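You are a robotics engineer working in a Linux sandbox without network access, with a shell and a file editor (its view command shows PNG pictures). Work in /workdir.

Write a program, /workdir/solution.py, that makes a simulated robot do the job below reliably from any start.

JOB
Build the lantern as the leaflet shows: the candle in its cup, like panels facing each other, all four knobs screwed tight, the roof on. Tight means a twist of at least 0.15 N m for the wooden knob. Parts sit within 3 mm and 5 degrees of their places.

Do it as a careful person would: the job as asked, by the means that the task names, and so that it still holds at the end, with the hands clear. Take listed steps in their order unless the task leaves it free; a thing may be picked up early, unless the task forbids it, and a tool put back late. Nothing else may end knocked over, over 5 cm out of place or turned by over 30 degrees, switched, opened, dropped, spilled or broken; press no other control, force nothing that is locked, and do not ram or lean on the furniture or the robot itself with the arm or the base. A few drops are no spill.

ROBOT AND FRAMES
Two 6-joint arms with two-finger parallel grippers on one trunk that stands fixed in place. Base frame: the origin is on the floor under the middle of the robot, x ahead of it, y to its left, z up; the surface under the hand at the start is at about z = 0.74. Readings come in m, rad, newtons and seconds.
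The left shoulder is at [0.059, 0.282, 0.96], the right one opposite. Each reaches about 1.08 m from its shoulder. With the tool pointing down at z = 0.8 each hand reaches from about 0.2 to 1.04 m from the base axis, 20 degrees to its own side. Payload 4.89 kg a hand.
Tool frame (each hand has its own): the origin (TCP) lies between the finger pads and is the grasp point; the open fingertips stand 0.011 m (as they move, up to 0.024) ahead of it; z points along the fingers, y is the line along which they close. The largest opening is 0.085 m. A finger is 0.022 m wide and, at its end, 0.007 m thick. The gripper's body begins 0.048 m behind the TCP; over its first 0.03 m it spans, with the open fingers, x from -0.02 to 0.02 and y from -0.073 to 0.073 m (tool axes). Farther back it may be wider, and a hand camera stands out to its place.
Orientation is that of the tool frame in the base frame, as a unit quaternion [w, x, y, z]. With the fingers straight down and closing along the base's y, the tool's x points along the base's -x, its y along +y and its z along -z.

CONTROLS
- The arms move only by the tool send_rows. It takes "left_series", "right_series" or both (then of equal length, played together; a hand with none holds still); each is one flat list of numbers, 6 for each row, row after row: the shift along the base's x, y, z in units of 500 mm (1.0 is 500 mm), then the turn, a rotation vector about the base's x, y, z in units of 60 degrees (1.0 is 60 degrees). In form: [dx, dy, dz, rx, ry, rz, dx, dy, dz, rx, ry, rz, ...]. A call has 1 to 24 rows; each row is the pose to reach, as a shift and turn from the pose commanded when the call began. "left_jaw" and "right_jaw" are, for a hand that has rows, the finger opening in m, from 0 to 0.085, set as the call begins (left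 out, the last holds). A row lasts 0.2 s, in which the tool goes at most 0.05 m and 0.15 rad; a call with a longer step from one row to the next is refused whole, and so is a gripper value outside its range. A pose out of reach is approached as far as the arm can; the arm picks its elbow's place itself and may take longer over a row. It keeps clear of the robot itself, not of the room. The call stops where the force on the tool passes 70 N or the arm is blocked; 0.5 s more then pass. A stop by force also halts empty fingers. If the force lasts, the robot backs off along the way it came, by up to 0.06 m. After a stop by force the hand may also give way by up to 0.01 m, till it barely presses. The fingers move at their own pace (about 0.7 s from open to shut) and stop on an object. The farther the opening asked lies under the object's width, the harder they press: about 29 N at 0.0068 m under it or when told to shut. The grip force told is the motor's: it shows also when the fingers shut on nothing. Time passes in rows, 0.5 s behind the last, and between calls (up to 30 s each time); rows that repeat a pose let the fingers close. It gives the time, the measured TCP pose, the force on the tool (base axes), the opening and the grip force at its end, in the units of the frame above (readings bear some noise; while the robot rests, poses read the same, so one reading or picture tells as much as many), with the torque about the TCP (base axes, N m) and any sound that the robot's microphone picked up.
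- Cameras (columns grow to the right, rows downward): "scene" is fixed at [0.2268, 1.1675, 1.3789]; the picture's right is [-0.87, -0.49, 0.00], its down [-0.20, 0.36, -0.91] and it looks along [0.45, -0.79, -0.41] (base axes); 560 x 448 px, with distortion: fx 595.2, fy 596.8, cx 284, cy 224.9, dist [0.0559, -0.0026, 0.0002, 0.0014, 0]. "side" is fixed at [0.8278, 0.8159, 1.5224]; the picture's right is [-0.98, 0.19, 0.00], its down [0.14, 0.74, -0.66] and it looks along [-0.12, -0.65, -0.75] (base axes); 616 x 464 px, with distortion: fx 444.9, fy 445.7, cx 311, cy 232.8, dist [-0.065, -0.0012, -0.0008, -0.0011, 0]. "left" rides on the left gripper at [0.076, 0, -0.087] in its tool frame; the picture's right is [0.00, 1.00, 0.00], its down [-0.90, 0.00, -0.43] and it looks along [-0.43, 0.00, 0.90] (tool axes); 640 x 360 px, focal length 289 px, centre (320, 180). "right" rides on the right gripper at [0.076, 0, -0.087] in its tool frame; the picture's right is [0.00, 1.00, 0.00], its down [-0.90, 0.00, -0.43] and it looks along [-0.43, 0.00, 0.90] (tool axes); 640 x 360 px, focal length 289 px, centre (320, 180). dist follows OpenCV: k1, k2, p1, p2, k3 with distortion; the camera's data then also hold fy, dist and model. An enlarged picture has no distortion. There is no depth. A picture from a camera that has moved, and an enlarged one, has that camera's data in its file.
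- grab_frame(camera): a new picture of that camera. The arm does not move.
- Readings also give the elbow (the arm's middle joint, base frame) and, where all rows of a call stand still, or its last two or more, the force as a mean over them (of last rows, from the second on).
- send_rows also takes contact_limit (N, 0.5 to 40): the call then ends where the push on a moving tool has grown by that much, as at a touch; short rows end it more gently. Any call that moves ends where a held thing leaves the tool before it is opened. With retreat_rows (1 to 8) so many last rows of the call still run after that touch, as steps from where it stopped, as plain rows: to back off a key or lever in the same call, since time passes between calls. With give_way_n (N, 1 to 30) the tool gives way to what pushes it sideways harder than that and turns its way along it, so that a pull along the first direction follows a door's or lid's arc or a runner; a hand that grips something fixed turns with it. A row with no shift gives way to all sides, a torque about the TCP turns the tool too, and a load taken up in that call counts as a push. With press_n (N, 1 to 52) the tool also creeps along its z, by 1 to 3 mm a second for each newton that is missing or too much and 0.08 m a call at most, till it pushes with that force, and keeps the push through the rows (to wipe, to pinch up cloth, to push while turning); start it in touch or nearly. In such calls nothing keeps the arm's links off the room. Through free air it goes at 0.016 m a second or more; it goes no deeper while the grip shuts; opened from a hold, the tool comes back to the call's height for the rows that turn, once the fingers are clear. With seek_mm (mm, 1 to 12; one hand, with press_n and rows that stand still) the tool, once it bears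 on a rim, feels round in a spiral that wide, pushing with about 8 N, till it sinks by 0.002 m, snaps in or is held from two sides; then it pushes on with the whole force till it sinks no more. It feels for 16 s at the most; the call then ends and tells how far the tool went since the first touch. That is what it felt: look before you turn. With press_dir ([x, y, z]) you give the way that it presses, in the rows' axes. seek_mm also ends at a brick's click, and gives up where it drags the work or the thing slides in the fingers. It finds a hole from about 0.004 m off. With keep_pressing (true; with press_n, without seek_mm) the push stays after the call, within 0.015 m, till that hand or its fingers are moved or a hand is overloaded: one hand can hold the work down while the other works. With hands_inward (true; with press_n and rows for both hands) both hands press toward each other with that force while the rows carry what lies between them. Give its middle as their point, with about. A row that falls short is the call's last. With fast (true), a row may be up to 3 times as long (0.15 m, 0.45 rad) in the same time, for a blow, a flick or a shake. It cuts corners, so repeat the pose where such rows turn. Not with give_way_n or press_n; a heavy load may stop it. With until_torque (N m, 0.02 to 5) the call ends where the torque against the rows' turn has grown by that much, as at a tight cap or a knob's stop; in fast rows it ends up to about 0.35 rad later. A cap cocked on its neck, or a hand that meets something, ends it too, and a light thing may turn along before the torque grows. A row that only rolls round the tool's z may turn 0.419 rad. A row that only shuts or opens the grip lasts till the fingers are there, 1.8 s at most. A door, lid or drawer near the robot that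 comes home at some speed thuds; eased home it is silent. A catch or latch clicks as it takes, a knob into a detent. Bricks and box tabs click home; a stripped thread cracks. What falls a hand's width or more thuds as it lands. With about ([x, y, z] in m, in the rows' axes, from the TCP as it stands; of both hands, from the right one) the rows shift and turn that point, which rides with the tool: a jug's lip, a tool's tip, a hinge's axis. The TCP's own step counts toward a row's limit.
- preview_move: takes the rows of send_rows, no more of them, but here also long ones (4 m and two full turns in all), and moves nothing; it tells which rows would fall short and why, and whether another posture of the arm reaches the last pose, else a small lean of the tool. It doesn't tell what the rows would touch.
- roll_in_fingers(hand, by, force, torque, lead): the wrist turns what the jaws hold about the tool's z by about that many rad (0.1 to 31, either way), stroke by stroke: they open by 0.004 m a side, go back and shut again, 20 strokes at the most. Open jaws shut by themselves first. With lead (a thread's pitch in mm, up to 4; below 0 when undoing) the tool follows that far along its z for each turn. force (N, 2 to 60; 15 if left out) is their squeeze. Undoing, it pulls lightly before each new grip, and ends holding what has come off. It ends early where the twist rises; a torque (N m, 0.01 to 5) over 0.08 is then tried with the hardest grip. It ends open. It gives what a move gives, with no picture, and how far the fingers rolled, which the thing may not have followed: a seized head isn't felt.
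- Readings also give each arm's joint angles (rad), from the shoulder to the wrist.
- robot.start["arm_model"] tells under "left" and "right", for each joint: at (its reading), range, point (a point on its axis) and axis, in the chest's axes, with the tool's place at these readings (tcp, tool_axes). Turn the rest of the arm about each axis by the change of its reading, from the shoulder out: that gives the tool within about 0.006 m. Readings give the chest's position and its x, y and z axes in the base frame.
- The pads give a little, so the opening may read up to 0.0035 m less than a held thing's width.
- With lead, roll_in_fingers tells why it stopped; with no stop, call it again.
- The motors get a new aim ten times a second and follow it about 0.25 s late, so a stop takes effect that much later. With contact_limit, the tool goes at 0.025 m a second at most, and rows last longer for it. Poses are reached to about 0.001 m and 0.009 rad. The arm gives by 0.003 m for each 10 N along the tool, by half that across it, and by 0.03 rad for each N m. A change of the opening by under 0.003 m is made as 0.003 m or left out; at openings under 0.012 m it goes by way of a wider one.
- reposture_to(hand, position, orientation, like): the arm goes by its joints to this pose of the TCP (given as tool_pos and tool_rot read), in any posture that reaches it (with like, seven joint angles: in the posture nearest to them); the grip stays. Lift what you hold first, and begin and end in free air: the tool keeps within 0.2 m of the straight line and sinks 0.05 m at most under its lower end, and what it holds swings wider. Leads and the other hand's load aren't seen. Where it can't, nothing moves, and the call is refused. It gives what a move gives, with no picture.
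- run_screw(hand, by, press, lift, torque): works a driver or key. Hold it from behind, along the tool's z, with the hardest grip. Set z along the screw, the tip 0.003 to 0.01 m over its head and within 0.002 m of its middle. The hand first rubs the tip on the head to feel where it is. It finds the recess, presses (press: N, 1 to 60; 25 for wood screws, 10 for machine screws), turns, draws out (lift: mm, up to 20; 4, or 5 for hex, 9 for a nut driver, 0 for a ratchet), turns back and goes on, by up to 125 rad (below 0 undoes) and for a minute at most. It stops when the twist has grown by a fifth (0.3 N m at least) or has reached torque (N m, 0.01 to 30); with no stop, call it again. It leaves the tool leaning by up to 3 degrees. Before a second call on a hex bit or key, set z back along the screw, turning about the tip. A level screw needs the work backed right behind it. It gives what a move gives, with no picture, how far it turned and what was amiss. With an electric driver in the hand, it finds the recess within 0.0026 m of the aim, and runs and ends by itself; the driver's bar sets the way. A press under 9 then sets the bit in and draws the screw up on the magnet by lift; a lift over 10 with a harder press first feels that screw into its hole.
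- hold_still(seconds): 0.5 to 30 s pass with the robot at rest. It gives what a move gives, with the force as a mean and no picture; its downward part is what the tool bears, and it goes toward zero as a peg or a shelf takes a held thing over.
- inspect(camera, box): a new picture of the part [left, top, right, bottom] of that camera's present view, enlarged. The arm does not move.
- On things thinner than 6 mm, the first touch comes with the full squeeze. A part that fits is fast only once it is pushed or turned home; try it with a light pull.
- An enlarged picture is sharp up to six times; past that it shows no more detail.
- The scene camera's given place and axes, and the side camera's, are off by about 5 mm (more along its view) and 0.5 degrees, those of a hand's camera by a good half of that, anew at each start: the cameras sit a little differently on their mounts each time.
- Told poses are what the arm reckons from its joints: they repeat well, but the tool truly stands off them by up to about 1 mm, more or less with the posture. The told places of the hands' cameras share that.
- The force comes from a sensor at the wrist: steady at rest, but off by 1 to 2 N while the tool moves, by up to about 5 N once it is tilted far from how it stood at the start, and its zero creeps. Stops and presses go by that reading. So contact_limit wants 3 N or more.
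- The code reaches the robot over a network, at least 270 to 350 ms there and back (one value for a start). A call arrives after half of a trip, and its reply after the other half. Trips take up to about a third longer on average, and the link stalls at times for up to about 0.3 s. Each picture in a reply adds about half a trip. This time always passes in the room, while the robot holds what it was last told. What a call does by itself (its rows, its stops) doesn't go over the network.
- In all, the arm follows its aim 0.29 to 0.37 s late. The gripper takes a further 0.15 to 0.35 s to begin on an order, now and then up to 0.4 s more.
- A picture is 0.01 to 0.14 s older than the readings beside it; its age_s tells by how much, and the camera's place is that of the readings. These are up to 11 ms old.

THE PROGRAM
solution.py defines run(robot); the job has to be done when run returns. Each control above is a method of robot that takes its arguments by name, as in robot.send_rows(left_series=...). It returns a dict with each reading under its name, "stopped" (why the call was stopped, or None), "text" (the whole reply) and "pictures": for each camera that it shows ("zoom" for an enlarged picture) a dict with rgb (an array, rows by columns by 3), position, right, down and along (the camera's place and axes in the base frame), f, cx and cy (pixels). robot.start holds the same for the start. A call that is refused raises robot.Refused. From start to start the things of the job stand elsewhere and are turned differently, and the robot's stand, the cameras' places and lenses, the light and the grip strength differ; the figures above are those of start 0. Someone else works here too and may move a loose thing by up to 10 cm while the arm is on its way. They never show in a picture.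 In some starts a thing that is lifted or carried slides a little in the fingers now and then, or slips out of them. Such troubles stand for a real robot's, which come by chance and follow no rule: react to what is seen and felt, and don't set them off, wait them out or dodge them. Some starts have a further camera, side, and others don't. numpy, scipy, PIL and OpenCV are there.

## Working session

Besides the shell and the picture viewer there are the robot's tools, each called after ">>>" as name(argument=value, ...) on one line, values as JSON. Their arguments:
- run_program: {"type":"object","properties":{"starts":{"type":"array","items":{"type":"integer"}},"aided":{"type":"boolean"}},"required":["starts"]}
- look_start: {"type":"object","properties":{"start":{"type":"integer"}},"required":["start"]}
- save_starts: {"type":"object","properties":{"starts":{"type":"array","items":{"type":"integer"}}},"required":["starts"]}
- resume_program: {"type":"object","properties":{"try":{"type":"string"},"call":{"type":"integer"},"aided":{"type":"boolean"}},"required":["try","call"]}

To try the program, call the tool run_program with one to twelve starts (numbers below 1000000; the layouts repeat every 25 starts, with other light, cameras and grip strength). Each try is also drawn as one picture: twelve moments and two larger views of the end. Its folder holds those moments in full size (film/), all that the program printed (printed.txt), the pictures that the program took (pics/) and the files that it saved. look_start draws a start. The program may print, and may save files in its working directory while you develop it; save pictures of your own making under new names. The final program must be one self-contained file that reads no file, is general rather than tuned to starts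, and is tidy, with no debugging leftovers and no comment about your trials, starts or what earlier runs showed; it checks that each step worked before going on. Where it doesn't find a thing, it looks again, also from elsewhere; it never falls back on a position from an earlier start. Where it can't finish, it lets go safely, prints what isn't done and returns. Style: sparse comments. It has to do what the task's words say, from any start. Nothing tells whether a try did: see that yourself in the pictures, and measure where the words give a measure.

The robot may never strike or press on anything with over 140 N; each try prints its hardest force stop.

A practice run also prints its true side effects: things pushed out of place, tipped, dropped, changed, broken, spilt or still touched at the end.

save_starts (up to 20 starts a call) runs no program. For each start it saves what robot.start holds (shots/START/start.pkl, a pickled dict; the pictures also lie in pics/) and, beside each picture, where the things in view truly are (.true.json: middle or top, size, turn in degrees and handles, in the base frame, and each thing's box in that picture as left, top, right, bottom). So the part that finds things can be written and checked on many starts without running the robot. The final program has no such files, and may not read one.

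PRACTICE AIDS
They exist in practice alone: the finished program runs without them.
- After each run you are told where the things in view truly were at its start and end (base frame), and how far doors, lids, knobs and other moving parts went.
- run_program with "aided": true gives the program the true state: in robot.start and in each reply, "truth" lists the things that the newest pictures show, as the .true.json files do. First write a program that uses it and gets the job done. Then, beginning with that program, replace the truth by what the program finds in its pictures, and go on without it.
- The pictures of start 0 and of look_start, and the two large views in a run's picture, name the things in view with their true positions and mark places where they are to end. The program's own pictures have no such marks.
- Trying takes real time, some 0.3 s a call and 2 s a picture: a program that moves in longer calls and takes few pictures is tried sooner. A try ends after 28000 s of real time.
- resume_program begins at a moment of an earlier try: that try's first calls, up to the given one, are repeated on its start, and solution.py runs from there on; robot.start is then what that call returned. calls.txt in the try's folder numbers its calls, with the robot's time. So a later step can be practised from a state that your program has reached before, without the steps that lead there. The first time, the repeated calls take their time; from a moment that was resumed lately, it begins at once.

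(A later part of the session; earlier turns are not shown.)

View /workdir/m1.png

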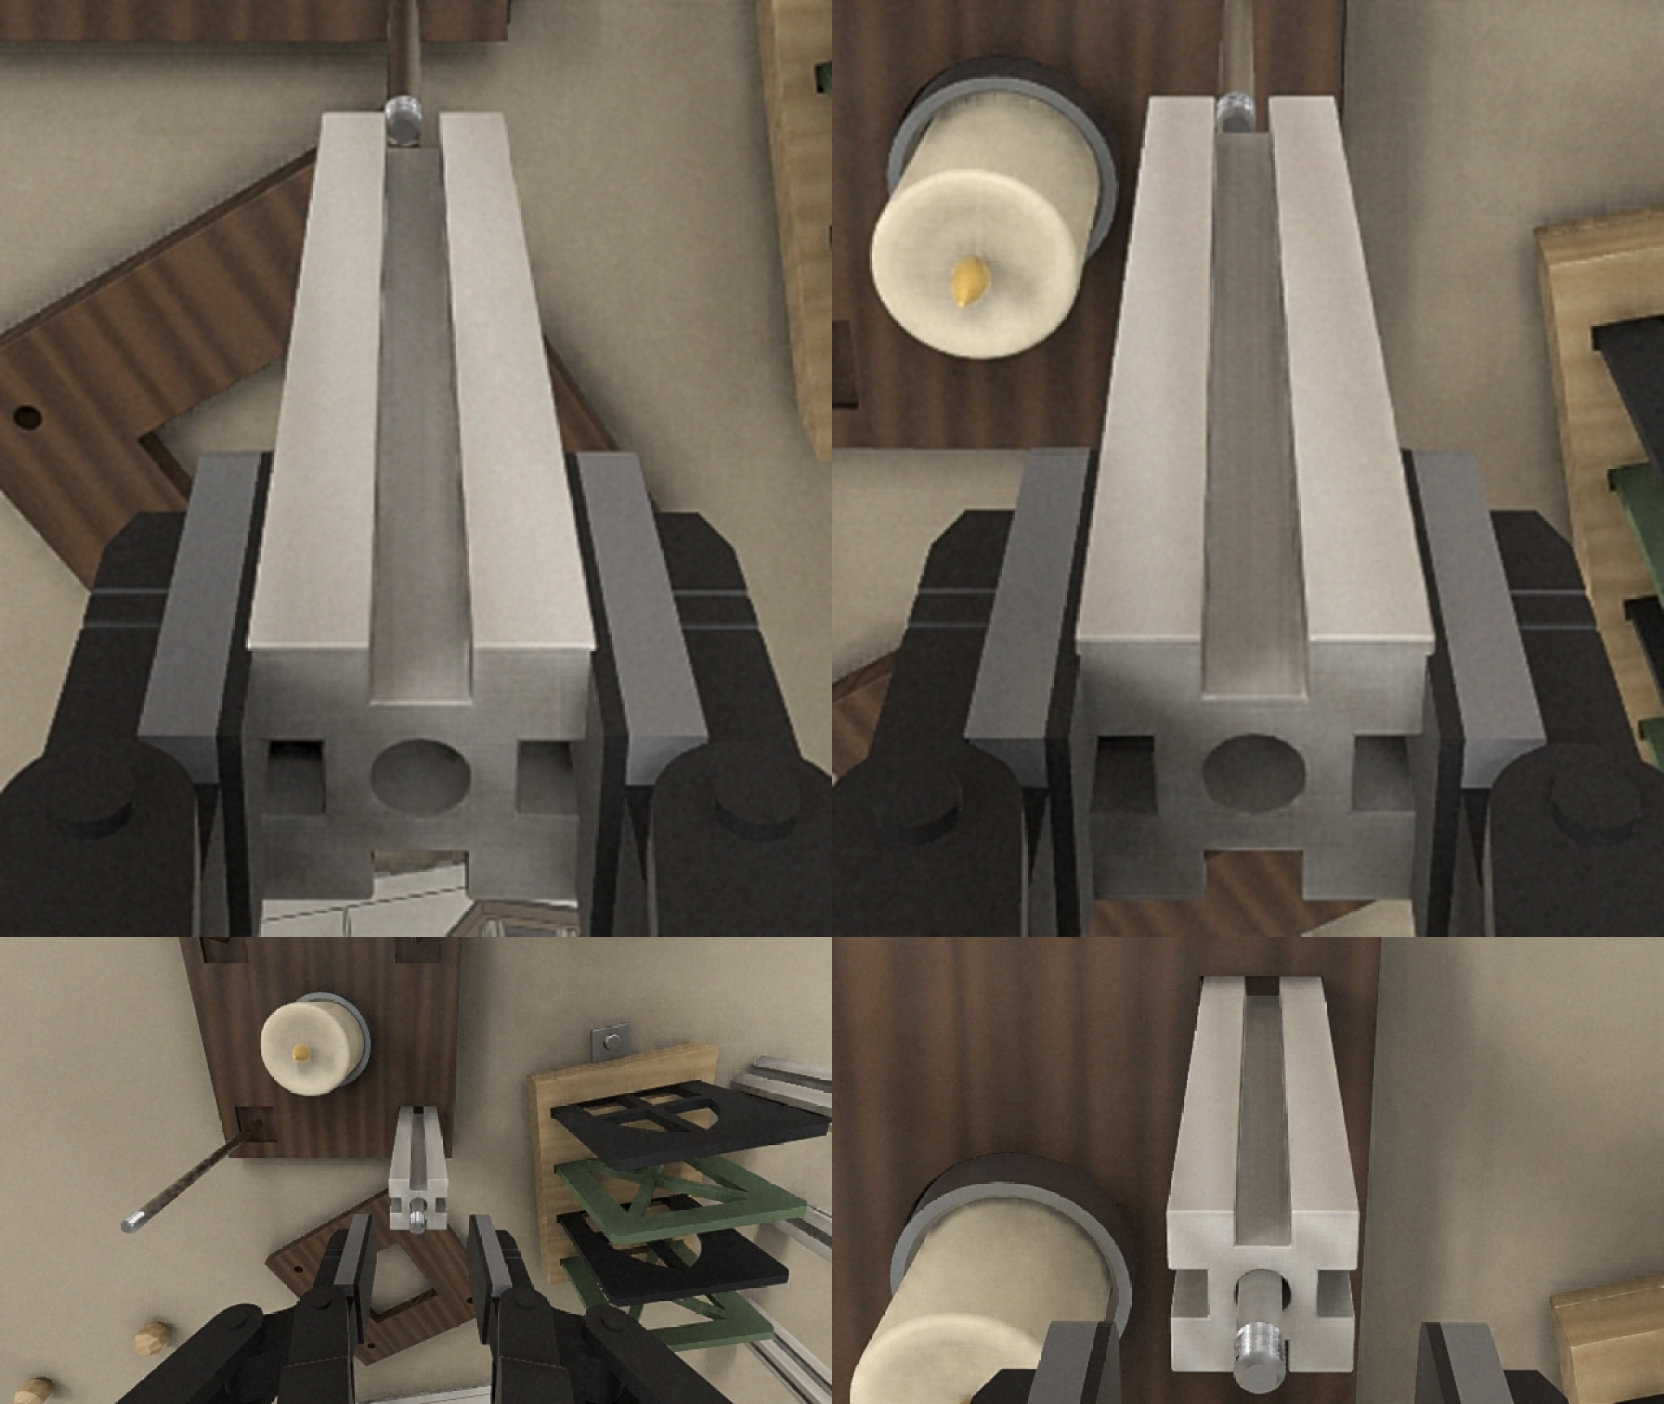

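```bash
cd /workdir; ls; wc -l src/*.py; cat src/g_job.py
```

```text
build.py
dev
exp
lay.py
lg.py
log.txt
m1.png
m2.png
mont.py
pics
runs
shots
sm.py
solution.py
src
src_016
src_026
src_028
src_031
start0
   234 src/a_geometry.py
   210 src/b_parts.py
   292 src/c_vision.py
   172 src/d_search.py
   165 src/e_arm.py
   345 src/f_plan.py
   668 src/g_job.py
  2086 total


# ---------------------------------------------------------------- the job

PARKING = np.array([0.45, 0.42, 1.1])
# Where the left hand looks from: x, y, its turn and its forward tilt in degrees.
LOOKOUTS = ((0.62, 0.40, 0, 0), (0.80, 0.50, -70, 0), (0.80, 0.30, -70, 0), (0.77, 0.10, -70, 0), (0.78, 0.12, 0, 35),
            (0.77, 0.05, 70, 0), (0.80, 0.25, 70, 0), (0.82, 0.45, 70, 0), (0.80, 0.42, -20, 35))
SLID = np.array([0.004, 0.002, 0.008, 0.01, 0.01, 0.02])
SWUNG = np.array([0.008, 0.002, 0.008, 0.02, 0.08, 0.02])
IN_PLACE = np.array([0.001, 0.001, 0.0006, 0.002, 0.002, 0.01])
SEATED = np.array([0.002, 0.002, 0.003, 0.01, 0.01, 0.05])
TIGHT, THREAD_PITCH, KNOB_HOLD = 0.25, 1.0, 0.031
CERTAIN, SURE, LIKELY = 0.45, 0.36, 0.26
SETBACKS = 6
UPRIGHT = np.array([rot_z(turn * DEG) for turn in range(0, 360, 15)])

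POST_FOOT = BOARD - 4
FRAME_FOOT = POST_FOOT + POST_LENGTH
FRAME_TOP = FRAME_FOOT + FRAME_HEIGHT
SIDES = [rot_z(k * np.pi / 2) @ site(0, RODS[0, 1], BOARD) for k in range(4)]
# For each kind, in the leaflet's order: its seats in the base's frame, how far above a seat (mm) it meets a rim,
# and the kind that it fits into.
Step = collections.namedtuple("Step", "seats rims host")
STEPS = {CUP: Step([site(z=BOARD - 4)], [4], BASE),
         CANDLE: Step([site(z=BOARD)], [14], CUP),
         POST: Step([site(x, y, POST_FOOT) for x, y in RODS], [ROD_TOP - POST_FOOT, 4], BASE),
         ARCHED: Step(SIDES, [FRAME_FOOT - BOARD], POST),
         CROSSED: Step(SIDES, [FRAME_FOOT - BOARD], POST),
         FRAME: Step([site(z=FRAME_FOOT)], [ROD_TOP - FRAME_FOOT], BASE),
         KNOB: Step([site(x, y, FRAME_TOP) for x, y in RODS], [ROD_TOP - FRAME_TOP], BASE),
         ROOF: Step([site(z=FRAME_TOP - 7)], [7], FRAME)}
PROBES = sorted(box(range(-2, 3), range(-2, 3), [0]) * MM, key=norm)[:13]
GROOVE_PROBES = box([0], (0, 0.5, -0.5, 1, -1), [0]) * MM


def leeway(rim):
    """How far a part's height may be misjudged before it is unclear on which side of a rim it is."""
    return np.clip(0.6 * rim, 2.4 * MM, 7.5 * MM)


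class Blocked(Trouble):
    """No way is found to take a thing."""


class GivingUp(Exception):
    """The job cannot be finished."""


class Builder:
    def __init__(self, robot):
        self.robot = robot
        self.hands = [Hand(robot, name) for name in HANDS]
        self.calibrated = set()
        self.scene = Scene()
        self.rounds = -1
        self.last_seen = []

    # ------------------------------------------------ getting about

    def park(self, hand):
        goal = shift(*PARKING * hand.mirror) @ DOWN
        if norm(goal[:3, 3] - hand.pose[:3, 3]) > 0.02:
            self.drive(hand, goal)

    def drive(self, hand, goal, jaw=None):
        load = (hand.held.shape, hand.grip) if hand.held else None
        opening = hand.opening if jaw is None else max(jaw, hand.opening)
        poses = self.scene.route(hand, hand.pose, goal, opening, self.scene.bodies(hand.held), load,
                                 careful=bool(load))
        if not poses:
            raise Trouble(f"the {hand.name} hand finds no clear way")
        hand.move(poses, jaw=jaw)

    def travel(self, hand, goal, jaw=None):
        for other in self.hands:
            if other is not hand:
                self.park(other)
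        self.drive(hand, goal, jaw)

    # ------------------------------------------------ looking

    def look_round(self, sway):
        views = []
        for hand in self.hands:
            for x, y, turn, tilt in LOOKOUTS:
                self.travel(hand, shift(x - 0.02 * abs(sway), y * hand.side, 1.05)
                            @ rot_z((turn + 25 * sway) * hand.side * DEG) @ rot_y(-tilt * DEG) @ DOWN, WIDE_OPEN)
                views.append(hand.look())
                if hand not in self.calibrated and hand.calibrate():
                    self.calibrated.add(hand)
        return views

    def survey(self):
        """Finds the base and everything that is not built in yet."""
        for _ in range(3):
            self.rounds += 1
            missing = self.take_stock(Survey(self.look_round((self.rounds + 1) % 3 - 1)))
            if not missing:
                return
            print("Not found yet:", ", ".join(missing))
        for kind in (BASE, RACK, self.due()):
            if kind and not self.scene.loose(kind):
                raise GivingUp(f"the {kind.name} cannot be found")

    def due(self):
        return next((kind for kind in STEPS if len(self.scene.built(kind)) < kind.count), None)

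    def take_stock(self, survey):
        """Rebuilds the scene from a survey; gives the names of what is missing."""
        scene = self.scene
        scene.corners = survey.corners if scene.corners is None else scene.corners
        self.last_seen += scene.loose(*STEPS)
        built = scene.built(*STEPS)
        scene.things = scene.all(LEAFLET, RACK) + (scene.all(BASE) + built if built else [])
        if built:
            views = clear_views(survey.views, scene.base.pose[:3, 3], [], 12) or survey.views
            self.measure_lantern(views[::-1][:8], 0.11, 45 * DEG, least=0.2)
        kinds = LEAFLET, BASE, RACK, ARCHED, CROSSED, FRAME, ROOF, CUP, POST, CANDLE, KNOB
        for look, least in ((self.standing, SURE), (self.on_lantern, SURE), (self.toppled, CERTAIN), (self.perched, LIKELY)):
            for kind in filter(scene.lacks, kinds):
                found, survey.candidates[kind] = survey.candidates[kind] + look(survey, kind), []
                for merit, thing in sorted(found, key=lambda pair: -pair[0]):
                    if scene.lacks(kind) and scene.has_room_for(thing):
                        if merit > least:
                            scene.things.append(thing)
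                        else:
                            survey.candidates[kind].append((merit, thing))
                        if merit > 0.1: dbg('  found', kind.name, thing.pose, look.__name__, round(merit, 2))  # dbg
        for candle in scene.loose(CANDLE):
            if candle.fallen:
                candle.pose = flame_first(survey.views, candle.pose, scene.bodies(candle))
        missing = list(filter(scene.lacks, kinds))
        self.last_seen = [thing for thing in self.last_seen if thing.kind in missing]
        return [kind.name for kind in missing]

    def standing(self, survey, kind):
        """Things that may be of this kind and stand as at the start, each with its score."""
        scene = self.scene
        if kind is RACK:
            return [(np.mean([0] + [merit for merit, _ in self.panels_in(survey, fit.pose)]) + 0.1, Thing(kind, fit.pose))
                    for fit in survey.search(FULL_RACK, FULL_RACK.upright, scene.bodies(), 6)]
        if kind in PANELS:
            return [pair for rack in scene.all(RACK) for pair in self.panels_in(survey, rack.pose) if pair[1].kind is kind]
        return [(fit.score, Thing(kind, fit.pose))
                for fit in survey.search(kind, kind.upright, scene.bodies(), 3 + 2 * scene.lacks(kind))]

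    def on_lantern(self, survey, kind):
        """The same for the open seats, if it is this kind's turn."""
        scene, found = self.scene, []
        if scene.all(BASE) and kind is self.due():
            for seat in self.open_seats(kind)[::len(kind.turns)]:
                views = clear_views(survey.views, (scene.base.pose @ seat)[:3, 3] + kind.shape.height * UP, []) or survey.views
                fit, seated = self.fit_seat(views, kind, seat, scene.bodies())
                thing = Thing(kind, fit.pose, PERCHED)
                if seated or kind is KNOB:
                    scene.seat(thing, seat, fit.pose)
                found.append((score(views, kind, fit, scene.bodies()) - 0.08, thing))
        return found

    def toppled(self, survey, kind):
        """The same for things that have fallen on the table."""
        ways = [(form, form.tipped) for form in fallen_forms(kind)] + [(kind, kind.upright)] * (kind in PANELS)
        return [(fit.score, Thing(form, fit.pose))
                for form, rests in ways for fit in survey.search(form, rests, self.scene.bodies(), 6)]

    def perched(self, survey, kind):
        """The same for things that have come to rest on others, near where they were last or may be now."""
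        hints = [lost for lost in self.last_seen[::-1] if lost.kind is kind
                 and all(norm(lost.pose[:3, 3] - twin.pose[:3, 3]) > 0.01 for twin in self.scene.all(kind))][:1]
        hints = [thing for merit, thing in survey.candidates[kind] if hints and thing.spread is RESTING and merit > LIKELY][:1] + hints
        form, found = fallen_forms(kind)[-1], []
        for hint in hints:
            if all(merit < CERTAIN for merit, _ in found):
                fits = survey.search_near(form, apply(hint.pose, hint.shape.middle), self.scene.bodies())
                found += [(fit.score, Thing(form, fit.pose, PERCHED)) for fit in fits]
        return found

    def panels_in(self, survey, rack):
        """For each slot of a rack, the panel that suits it best and its score."""
        found = []
        for slot in SLOTS:
            others = [body for body in self.scene.bodies() if body[0] is not ARCHED.shape and body[0] is not RACK.shape]
            others += [(RACK.shape, rack)] + [(ARCHED.shape, rack @ other) for other in SLOTS if other is not slot]
            views = clear_views(survey.views, (rack @ slot @ site(z=PANEL_HEIGHT))[:3, 3], others)
            if views:
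                fit = locate(views, ARCHED.shape, rack @ slot, 3 * MM, 0, others)
                match, kind = max(((colour_match(views, kind, fit.pose, others), kind) for kind in PANELS),
                                  key=lambda pair: pair[0])
                dbg('  slot', kind.name, fit.pose, round(fit.quality, 2), round(match, 2))  # dbg
                found.append((1.25 * fit.quality * np.sqrt(match), Thing(kind, fit.pose)))
        return found

    def surroundings(self, *without):
        """All that may hide something, held things included."""
        return (self.scene.bodies(*without, *(hand.held for hand in self.hands))
                + [(hand.held.shape, hand.pose @ hand.grip) for hand in self.hands if hand.held])

    def measure(self, views, thing, reach=6 * MM, swing=4 * DEG):
        """Finds a thing anew near where it was; tells how far it was off."""
        others = self.surroundings(thing)
        swing *= bool(thing.shape.period) or thing.fallen
        fit = locate(views, thing.shape, thing.pose, reach, swing, others, thing.spread)
        for T, swing in thing.lookalikes():
            rival = locate(views, thing.shape, T, reach, swing, others, thing.spread)
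            dbg('  flipped', round(fit.quality, 2), round(rival.quality, 2))  # dbg
            fit = rival if rival.quality > 1.08 * fit.quality else fit
        change = offset(thing.pose, fit.pose)
        dbg('  measure', thing.kind.name, fit.pose, change, 'q %.2f n %d' % (fit.quality, fit.count))  # dbg
        dbg_draw('measure', views, [(thing.shape, fit.pose)], others)  # dbg
        if fit.quality < (0.3 if norm(change[:3]) < 2.5 * MM else 0.45) or fit.count < 25:
            raise Trouble(f"the {thing.kind.name} is not where it was")
        self.scene.put(thing, fit.pose)
        return norm(change[:3]) + norm(change[3:]) * max(0.04, thing.shape.radius)

    def measure_lantern(self, views, reach=5 * MM, swing=2 * DEG, slack=0.0, least=0.28):
        """Finds the base anew, with all that is built on it; a shift under slack is put down to a poor view."""
        scene = self.scene
        parts = scene.built(FRAME, KNOB, ROOF) or scene.built(*STEPS)
        whole = joined([(BASE.shape, np.eye(4))] + [(part.shape, part.seat) for part in parts])
        others = self.surroundings(scene.base, *parts)
        upright = shift(*scene.base.pose[:2, 3], TABLE) @ rot_z(heading(scene.base.pose))
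        fit = locate(views, whole, upright, reach, swing, others)
        change = norm(fit.pose[:2, 3] - upright[:2, 3])
        dbg('  lantern', fit.pose, offset(scene.base.pose, fit.pose), 'q %.2f n %d' % (fit.quality, fit.count))  # dbg
        dbg_draw('lantern', views, [(whole, fit.pose)], others)  # dbg
        if fit.quality < least + 0.1 * (change > 2.5 * MM) or fit.count < 25:
            raise Trouble("the lantern is not where it was")
        if change > slack:
            scene.put(scene.base, fit.pose)

    def measure_grip(self, hand, views):
        """Finds how the held thing sits in the fingers."""
        thing, views = hand.held, [view.in_tool() for view in views]
        slid = [Fit(views, thing.shape, shift(x * MM, 0, z * MM) @ hand.grip, SLID, reach=1.2 * MM, prior=hand.grip)
                for x in (-2.3, 0, 2.3) for z in range(-12, 13, 2)]
        fit = max(slid, key=lambda fit: fit.quality - 0.04 * (norm(offset(hand.grip, fit.pose)[:3]) > 2.5 * MM))
        swings = [rot_y(angle * DEG) @ hand.grip for angle in range(-20, 21)]
        swung = best_guess(views, thing.shape, swings, grid(14 * MM, MM, (1, 0, 0), (0, 0, 1)), MM, [])[0]
        swung = Fit(views, thing.shape, swung, SWUNG)
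        if swung.quality > (1.15 if thing.form is thing.kind else 1.02) * fit.quality:
            fit = swung
        dbg('  grip', thing.kind.name, offset(hand.grip, fit.pose), 'q %.2f %.2f n %d' % (fit.quality, swung.quality, fit.count))  # dbg
        dbg_draw('grip', views[::-1], [(thing.shape, fit.pose)], [])  # dbg
        if fit.quality > 0.25:
            hand.grip = fit.pose

    # ------------------------------------------------ taking and setting down

    def close_in(self, hand, thing, grasp, opening):
        """Goes over a thing and looks at it; tells whether it lies as was thought."""
        self.travel(hand, self.scene.standoff(hand, thing, grasp), opening)
        view, swing = hand.look(), 4 * DEG
        if thing.kind is KNOB:
            view, swing = hand.close_up(view, apply(thing.pose, thing.shape.vertices)), thing.shape.period / 2
        return self.measure([view], thing, swing=swing) < 4 * MM

    def take(self, hand, thing, grasp, lift=LIFT):
        goal = thing.pose @ grasp
        hand.follow(line(hand.pose, goal, 0.01), contact_limit=6)
        if norm(hand.pose[:3, 3] - goal[:3, 3]) > 5 * MM:
            raise Trouble(f"the fingers met something on their way to the {thing.kind.name}")
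        hand.set_jaw(0)
        dbg('  width', hand.opening)  # dbg
        if not -4.5 * MM < hand.opening - thing.form.width < (5 if thing.fallen else 2.5) * MM:
            raise Trouble(f"the fingers did not get the {thing.kind.name}")
        hand.held, hand.grip = thing, inv(hand.pose) @ thing.pose
        centred = inv(grasp)
< truncated lines 299-405 >
...              self.measure_lantern([hand.look()], 0.03, 20 * DEG, least=0.25)

    # ------------------------------------------------ building in

    def open_seats(self, kind):
        seats = STEPS[kind].seats
        rivals = self.scene.built(*(PANELS if kind in PANELS else [kind]))
        free = [S for S in seats if all(norm(S[:2, 3] - other.seat[:2, 3]) > 0.02 for other in rivals)]
        if kind in PANELS:
            for twin in self.scene.built(kind):
                free = [S for S in free if norm(S[:2, 3] + twin.seat[:2, 3]) < 0.02]
        return [S @ turn for S in free for turn in kind.turns]

    def hover(self, kind):
        return (STEPS[kind].rims[0] + 26) * MM

    def plan_building(self, thing):
        targets = [self.scene.base.pose @ seat for seat in self.open_seats(thing.kind)]
        return self.scene.plan(self.hands, thing, targets, self.hover(thing.kind), upright=thing.kind is KNOB)

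    def build_in(self, kind):
        """Takes one more part of this kind to its seat, by way of the table where one move won't do."""
        scene = self.scene
        loose = sorted(scene.loose(kind), key=lambda t: min(norm(t.pose[:2, 3] - h.shoulder[:2]) for h in self.hands))
        if not loose:
            raise Trouble(f"no {kind.name} is found")
        thing = loose[0]
        thing.moves += 1
        if thing.moves > 6:
            raise Trouble(f"the {kind.name} cannot be brought to the lantern")
        rehearsal = kind is FRAME and thing.spread is RESTING and self.plan_building(thing)
        if rehearsal:
            # The held frame hides the lantern from the hand's camera.
            self.travel(rehearsal.hand, raised(rehearsal.target @ rehearsal.grasp, rehearsal.hover))
            self.measure_lantern([rehearsal.hand.look()])
        try:
            plan = self.carry(thing, lambda: self.plan_righting(thing) if thing.fallen else (
                self.plan_building(thing) or self.plan_aside(thing, then=lambda: self.plan_building(thing))))
        except Blocked:
            if self.make_room(thing):
                return
            raise
        if lowest(thing.shape, plan.target) < TABLE + 0.01:
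            thing.spread = RESTING
            self.set_down(plan.hand, plan.target)
        else:
            self.insert(plan.hand, inv(scene.base.pose) @ plan.target)

    def aim(self, hand, seat):
        """Looks at the held part and at what it fits into; gives the pose where the part is to sit, or None."""
        scene, thing = self.scene, hand.held
        step = STEPS[thing.kind]
        hand.move([hand.pose])
        wide = hand.look()
        rim, held = raised(scene.base.pose @ seat, step.rims[0] * MM), hand.pose @ hand.grip
        foot = thing.shape.vertices * [1, 1, 0]
        near = [hand.close_up(wide, np.vstack([apply(rim, foot), apply(held, thing.shape.vertices)]))]
        if thing.kind in PANELS:
            corner = foot[norm(apply(held, foot) - wide.camera[:3, 3]).argmin()] + square(0.04, 0)
            near.append(hand.close_up(wide, np.vstack([apply(rim, corner), apply(held, corner)])))
        self.measure_grip(hand, near)
        self.measure_lantern([wide], slack=3.5 * MM * (thing.kind is FRAME))
        if thing.kind is KNOB:
            expected = scene.base.pose @ seat
            fit = locate(near, STUB, expected, 4 * MM, 0, [(thing.shape, hand.pose @ hand.grip)], IN_PLACE)
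            dbg('  near', offset(expected, fit.pose), 'q %.2f n %d' % (fit.quality, fit.count))  # dbg
            dbg_draw('near', near, [(STUB, fit.pose)], [])  # dbg
            least = 0.5 if norm(offset(expected, fit.pose)[:2]) < 1.5 * MM else 0.62
            return fit.pose if fit.quality > least and fit.count > 40 else None
        hosts = [scene.base] if step.host is BASE else [
            part for part in scene.built(step.host) if norm(part.seat[:2, 3] - seat[:2, 3]) < 0.08]
        shape = joined([(host.shape, inv(scene.base.pose) @ host.pose) for host in hosts])
        fit = Fit(near, shape, scene.base.pose, IN_PLACE, self.surroundings(*hosts), 1.2 * MM)
        dbg('  near', offset(scene.base.pose @ seat, fit.pose @ seat), 'q %.2f n %d' % (fit.quality, fit.count))  # dbg
        dbg_draw('near', near[::-1], [(shape, fit.pose)], self.surroundings(*hosts))  # dbg
        return (fit.pose if fit.quality > 0.3 else scene.base.pose) @ seat

    def pass_rim(self, hand, target, rim):
        """Lowers the held part past a rim, trying a step to each side where it bears on it; tells whether it is in."""
        def height():
            return (hand.pose @ hand.grip)[2, 3] - target[2, 3]

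        def over(probe, level):
            return (target[:3, 3] + level * UP + hand.pose[:3, :3] @ probe * [1, 1, 0]
                    - hand.pose[:3, :3] @ hand.grip[:3, 3])

        def descend(probe):
            level = max(height(), rim) + 3.5 * MM if stops else rim + 3 * MM
            if height() < level - MM:
                hand.creep(hand.pose[:3, 3] + (level - height()) * UP, 2 * MM, 15)
            hand.creep(over(probe, level), 6 * MM, 9)
            dbg('  over', offset(target, hand.pose @ hand.grip))  # dbg
            hand.creep(over(probe, rim - 11 * MM), limit=6)
            dbg('  probe', probe / MM, 'below rim %.1f' % ((rim - height()) / MM), 'ok' if height() < rim - leeway(rim) else 'no')  # dbg
            return height()

        probes, stops = GROOVE_PROBES if hand.held.kind in PANELS else PROBES, []
        for probe in probes:
            stops.append(descend(probe))
            inside = np.clip(max(stops) - MM, rim, rim + 2 * MM) - leeway(rim)
            if min(stops) < inside:
                return stops[-1] < inside or descend(probes[np.argmin(stops)]) < inside
        return False

    def lower(self, hand, target, limit):
        """Lowers the held part straight down till it is borne; gives its height over the target."""
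        for step, above in ((6 * MM, 5 * MM), (MM, -8 * MM)):
            drop = (hand.pose @ hand.grip)[2, 3] - target[2, 3] - above
            if drop > 0 and not hand.creep(hand.pose[:3, 3] - drop * UP, step, limit):
                break
        dbg('  lowered', offset(target, hand.pose @ hand.grip))  # dbg
        return (hand.pose @ hand.grip)[2, 3] - target[2, 3]

    def slide_in(self, hand, target, rims):
        """Brings the held part past the rims and down to the target, easing it where it jams; tells whether it is home."""
        free = hand.force
        if not all(self.pass_rim(hand, target, rim * MM) for rim in rims):
            return False
        if rims and rims[-1] < 8:
            return True
        least, stuck = np.inf, 0
        while stuck < 4:
            height = self.lower(hand, target, 7 + 3 * stuck)
            if height < (8 if stuck else 3) * MM:
                return True
            stuck = 1 + stuck * (height > least - 4 * MM)
            least = min(least, height)
            push = (hand.force - free) * [1, 1, 0]
            hand.creep(hand.pose[:3, 3] + 2 * MM * UP + (norm(push) > 1.2) * MM * push / max(norm(push), 1), limit=20)
        return False

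    def insert(self, hand, seat):
        scene, thing = self.scene, hand.held
        kind, hover = thing.kind, self.hover(thing.kind)
        for twist in (0, 0.4, -0.4, 0, 0.7, -0.7):
            self.travel(hand, raised(scene.base.pose @ seat @ inv(hand.grip), hover))
            target = self.aim(hand, seat)
            if target is None:
                hover += 4 * MM
                continue
            if kind is KNOB:
                self.screw(hand, target)
                break
            target = target @ rot_z(twist * DEG)
            if not kind.shape.period:
                target = target @ rot_z(heading(inv(target) @ hand.pose @ hand.grip))
            hand.square_up(target @ inv(hand.grip))
            if self.slide_in(hand, target, STEPS[kind].rims):
                self.release(hand, 0.05)
                break
            self.withdraw(hand, target[2, 3] + hover - (hand.pose @ hand.grip)[2, 3])
        else:
            raise Trouble(f"the {kind.name} does not go in")
        self.check_seat(hand, thing, seat)

    def screw(self, hand, target):
        """Sets the held knob on its rod and turns it down till it is tight."""
        tip = raised(target, STEPS[KNOB].rims[0] * MM)
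        for level in (12 * MM, 5 * MM):
            hand.creep(tip[:3, 3] + level * UP - hand.pose[:3, :3] @ hand.grip[:3, 3], 6 * MM)
        self.lower(hand, tip, 4)
        knob, hand.held = hand.held, None
        self.scene.put(knob, target)
        self.tighten(hand, knob)

    def tighten(self, hand, knob):
        """Turns the knob between the fingers till the wrist feels the twist, setting the hand square on it in between."""
        start = hand.pose
        for turn in (10, 31, 31, 31, 31):
            hand.note(self.robot.roll_in_fingers(hand=hand.name, by=turn, force=15, torque=TIGHT, lead=THREAD_PITCH))
            dbg(hand, 'roll', offset(knob.pose, hand.pose)[:3].round(4))  # dbg
            slipping = re.search(r"about ([0-9.]+) N m", hand.stopped or "")
            knob.tight = float(slipping[1]) >= 0.8 * TIGHT if slipping else "twist" in (hand.stopped or "")
            if knob.tight or hand.opening < KNOB.width / 2:
                break
            hand.move(line(hand.pose, shift(*knob.pose[:3, 3] + KNOB_HOLD * UP) @ rot_z(heading(hand.pose @ DOWN)) @ DOWN))
        hand.move(line(hand.pose, raised(hand.pose, 0.04), 0.02))
        hand.move(line(hand.pose, raised(start, 0.045)))
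        if not knob.tight:
            raise Trouble("a knob does not get tight")

    def retighten(self, knob):
        def grasps():
            return [(hand, shift(*knob.pose[:3, 3] + KNOB_HOLD * UP) @ rot_z(turn * DEG) @ DOWN)
                    for hand in self.hands for turn in (0, 90, -90)]

        choice = np.argmin([hand.strain(raised(T, 0.04)) for hand, T in grasps()])
        hand, T = grasps()[choice]
        self.travel(hand, hand.pulled_in(raised(T, 0.04)), KNOB.width + 0.014)
        self.measure_lantern([hand.look()])
        hand.move(line(hand.pose, grasps()[choice][1], 0.01), contact_limit=6)
        self.tighten(hand, knob)

    def fit_seat(self, views, kind, seat, others):
        """Looks for a part at a seat; gives the fit, and whether it shows the part sitting there."""
        target, rim = self.scene.base.pose @ seat, STEPS[kind].rims[-1] * MM
        swing = kind.shape.period / 2 * (kind is KNOB)
        fit, high = (locate(views, kind.shape, raised(target, up), 2 * MM, swing, others, SEATED) for up in (0, min(rim, 0.015)))
        fit = high if high.quality > 1.1 * fit.quality else fit
        error = offset(target, fit.pose)
        dbg('  check', kind.name, error, 'q %.2f %.2f n %d' % (fit.quality, high.quality, fit.count))  # dbg
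        dbg_draw('check', views[::-1], [(kind.shape, fit.pose)], others)  # dbg
        return fit, (fit.quality > 0.4 and fit.count > 20 and norm(error[:2]) < 3 * MM and error[2] < leeway(rim)
                     and norm(error[3:5]) < 3 * DEG)

    def check_seat(self, hand, thing, seat):
        """Looks whether a part that was let go sits in its place, in doubt from other sides too."""
        scene, above, views = self.scene, hand.pose, []
        for turn in (0, 50, -50):
            goal = hand.pulled_in(moved(above, [0, 0, 0.02, 0, 0, turn * DEG]))
            if turn and np.isfinite(hand.strain(goal)):
                self.travel(hand, goal)
            wide = hand.look()
            views.append(hand.close_up(wide, apply(scene.base.pose @ seat, thing.shape.vertices)))
            thing.seat = seat
            try:
                self.measure_lantern([wide])
            finally:
                thing.seat = None
            fit, seated = self.fit_seat(views, thing.kind, seat, self.surroundings(thing))
            if seated:
                return scene.seat(thing, seat, fit.pose)
        raise Trouble(f"the {thing.kind.name} does not sit in its place")

    # ------------------------------------------------ the whole

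    def withdraw(self, hand, height):
        if height > 0:
            hand.follow(line(hand.pose, hand.pulled_in(raised(hand.pose, height)), 0.01), contact_limit=20)

    def recover(self):
        """Leaves both hands empty and above everything; what is held goes back to where it was taken from."""
        for hand in self.hands:
            if hand.held and hand.held.kind is BASE:
                hand.follow(line(hand.pose, raised(hand.pose, -0.004), 0.002))
                hand.held = None
            if hand.held:
                self.withdraw(hand, CRUISE - lowest(hand.held.shape, hand.pose @ hand.grip))
                self.set_down(hand, hand.held.pose, anyhow=True)
            elif lowest(fingers(0), hand.pose) < CRUISE:
                hand.set_jaw(hand.opening + 0.01)
                self.withdraw(hand, CRUISE - lowest(fingers(0), hand.pose))

    def stand_clear(self):
        """Lets go and parks both hands; what cannot be taken back is lowered onto what lies under it."""
            self.recover()
        for hand in self.hands:
                if hand.held:
                    self.lower(hand, shift(z=TABLE), 5)
                    self.release(hand, 0.05)
                self.park(hand)

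    def build(self):
        self.survey()
        if not self.scene.built(POST):
            self.position_base()
        for knob in self.scene.built(KNOB):
            if not knob.tight:
                self.retighten(knob)
        while self.due():
            self.build_in(self.due())

    def work(self):
        """Builds on after each setback from what a new survey shows, as long as that leads anywhere."""
        setbacks = 0
        while setbacks < SETBACKS:
            done = len(self.scene.built(*STEPS))
            try:
                self.recover()
                self.build()
                break
            except GivingUp as reason:
                print("Giving up:", reason)
                break
            except Exception as trouble:
                print("Setback:", trouble)
                dbg('SETBACK', trouble if isinstance(trouble, Trouble) else traceback.format_exc())  # dbg
                setbacks = 1 + setbacks * (len(self.scene.built(*STEPS)) == done)
        self.stand_clear()
        self.report()

    def report(self):
        shortfalls = [(f"{kind.name}: not built in", kind.count - len(self.scene.built(kind))) for kind in STEPS]
        shortfalls.append(("knob: not tight", sum(not knob.tight for knob in self.scene.built(KNOB))))
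        undone = [f"{what} ({count})" for what, count in shortfalls if count]
        print("Not done - " + "; ".join(undone) if undone else "The lantern is built.")


def run(robot):
    return dbg_run(Builder(robot))  # dbg
    Builder(robot).work()
```

```bash
cd /workdir; sed -n 288,410p src/g_job.py
```

```text
        hand.square_up(target @ inv(hand.grip))
        if not self.slide_in(hand, target, rims) and not anyhow:
            raise Trouble(f"the {thing.kind.name} does not come to rest as it should")
        self.release(hand, 0.05)
        self.scene.put(thing, target)
        if not thing.fallen:
            thing.form = thing.kind

    def carry(self, thing, planner):
        """Picks a thing up by the planner's choice, planning anew if a close look shows it lying otherwise."""
        for _ in range(4):
            plan = planner()
            if not plan:
                raise Blocked(f"no way is clear to move the {thing.kind.name}")
            dbg('plan', thing.kind.name, plan.hand.name, thing.pose @ plan.grasp, '->', plan.target @ plan.grasp, round(plan.cost, 2))  # dbg
            if self.close_in(plan.hand, thing, plan.grasp, plan.opening):
                self.take(plan.hand, thing, plan.grasp)
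                return plan
        raise Trouble(f"the {thing.kind.name} is not seen clearly")

    def plan_aside(self, thing, keep_out=(), then=None, rests=UPRIGHT):
        """A transfer to one of the rests at a free place on the table, from which the next transfer can be planned."""
        scene, start = self.scene, thing.pose
        for spot in scene.free_spots(thing, rests[0], self.hands, keep_out):
            plan = scene.plan(self.hands, thing, shift(*spot) @ rests, 0.03, patience=100)
            if plan and then:
                thing.pose = plan.target
                plan = then() and plan
                thing.pose = start
            if plan:
                return plan
        return None

    def plan_righting(self, thing):
        """A transfer that stands a fallen thing up, or else one that lays it ready for that."""
        def standing_up():
            x, y, _ = apply(thing.pose, thing.shape.middle)
            return self.scene.plan(self.hands, thing, shift(x, y, TABLE) @ UPRIGHT, 0.03, patience=50)

        forms = fallen_forms(thing.kind)
        ways = [(form, None, UPRIGHT) for form in forms]
        ways += [(form, standing_up, rot_z(turn * DEG) @ lying @ form.turns)
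                 for turn in (0, 180, 45, -45, 90, -90) for form in forms for lying, _ in form.tipped[:1]]
        poses = [thing.pose] + [thing.end_for_end()] * (thing.kind in REVERSIBLE)
        for (thing.form, then, rests), thing.pose in itertools.product(ways, poses):
            plan = self.plan_aside(thing, then=then, rests=rests)
            if plan:
                return plan
        return None

    def make_room(self, thing):
        """Moves aside the nearest part that may be in the fingers' way; tells whether there was one."""
        keep_out = [(BASE.shape, shift(*apply(thing.pose, thing.shape.middle)[:2], TABLE))]
        gaps = {other: gap(thing.shape, thing.pose, other.shape, other.pose) for other in self.scene.loose(*STEPS)
                if other is not thing and other.kind not in PANELS}
        for other in sorted((other for other in gaps if gaps[other] < 0.07), key=gaps.get):
            with contextlib.suppress(Blocked):
                self.move_aside(other, keep_out)
                return True
        return False

    def move_aside(self, thing, keep_out):
        plan = self.carry(thing, lambda: self.plan_aside(thing, keep_out))
        self.set_down(plan.hand, plan.target)

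    # ------------------------------------------------ the base

    def position_base(self):
        """Draws the base to where both hands can work on it, clearing its way first."""
        scene = self.scene
        for _ in range(20):
            base = scene.base
            if scene.stretch(self.hands, np.r_[base.pose[:2, 3], heading(base.pose)]) < 0.6:
                return
            pull = scene.plan_base(self.hands)
            if not pull:
                return
            hand, grasp, poses, way, blockers = pull
            dbg('base', hand.name, base.pose @ grasp, poses[0], poses[-1], way[-1], [b.kind.name for b in blockers])  # dbg
            if blockers:
                self.move_aside(blockers[0], [(base.shape, T) for T in way])
            elif self.close_in(hand, base, grasp, 0.022):
                self.take(hand, base, grasp, 0.008)
                hand.move([raised(T @ grasp, 0.008) for T in subdivided(poses, 0.008)])
                hand.move(line(hand.pose, poses[-1] @ grasp, 0.002))
                self.release(hand, 0.07)
                scene.put(base, poses[-1])
                self.measure_lantern([hand.look()], 0.03, 20 * DEG, least=0.25)

    # ------------------------------------------------ building in

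    def open_seats(self, kind):
        seats = STEPS[kind].seats
        rivals = self.scene.built(*(PANELS if kind in PANELS else [kind]))
        free = [S for S in seats if all(norm(S[:2, 3] - other.seat[:2, 3]) > 0.02 for other in rivals)]
        if kind in PANELS:
            for twin in self.scene.built(kind):
                free = [S for S in free if norm(S[:2, 3] + twin.seat[:2, 3]) < 0.02]
        return [S @ turn for S in free for turn in kind.turns]

    def hover(self, kind):
        return (STEPS[kind].rims[0] + 26) * MM

    def plan_building(self, thing):
        targets = [self.scene.base.pose @ seat for seat in self.open_seats(thing.kind)]
        return self.scene.plan(self.hands, thing, targets, self.hover(thing.kind), upright=thing.kind is KNOB)

    def build_in(self, kind):
        """Takes one more part of this kind to its seat, by way of the table where one move won't do."""
        scene = self.scene
        loose = sorted(scene.loose(kind), key=lambda t: min(norm(t.pose[:2, 3] - h.shoulder[:2]) for h in self.hands))
        if not loose:
            raise Trouble(f"no {kind.name} is found")
        thing = loose[0]
        thing.moves += 1
        if thing.moves > 6:
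            raise Trouble(f"the {kind.name} cannot be brought to the lantern")
        rehearsal = kind is FRAME and thing.spread is RESTING and self.plan_building(thing)
        if rehearsal:
            # The held frame hides the lantern from the hand's camera.
            self.travel(rehearsal.hand, raised(rehearsal.target @ rehearsal.grasp, rehearsal.hover))
            self.measure_lantern([rehearsal.hand.look()])
        try:
```

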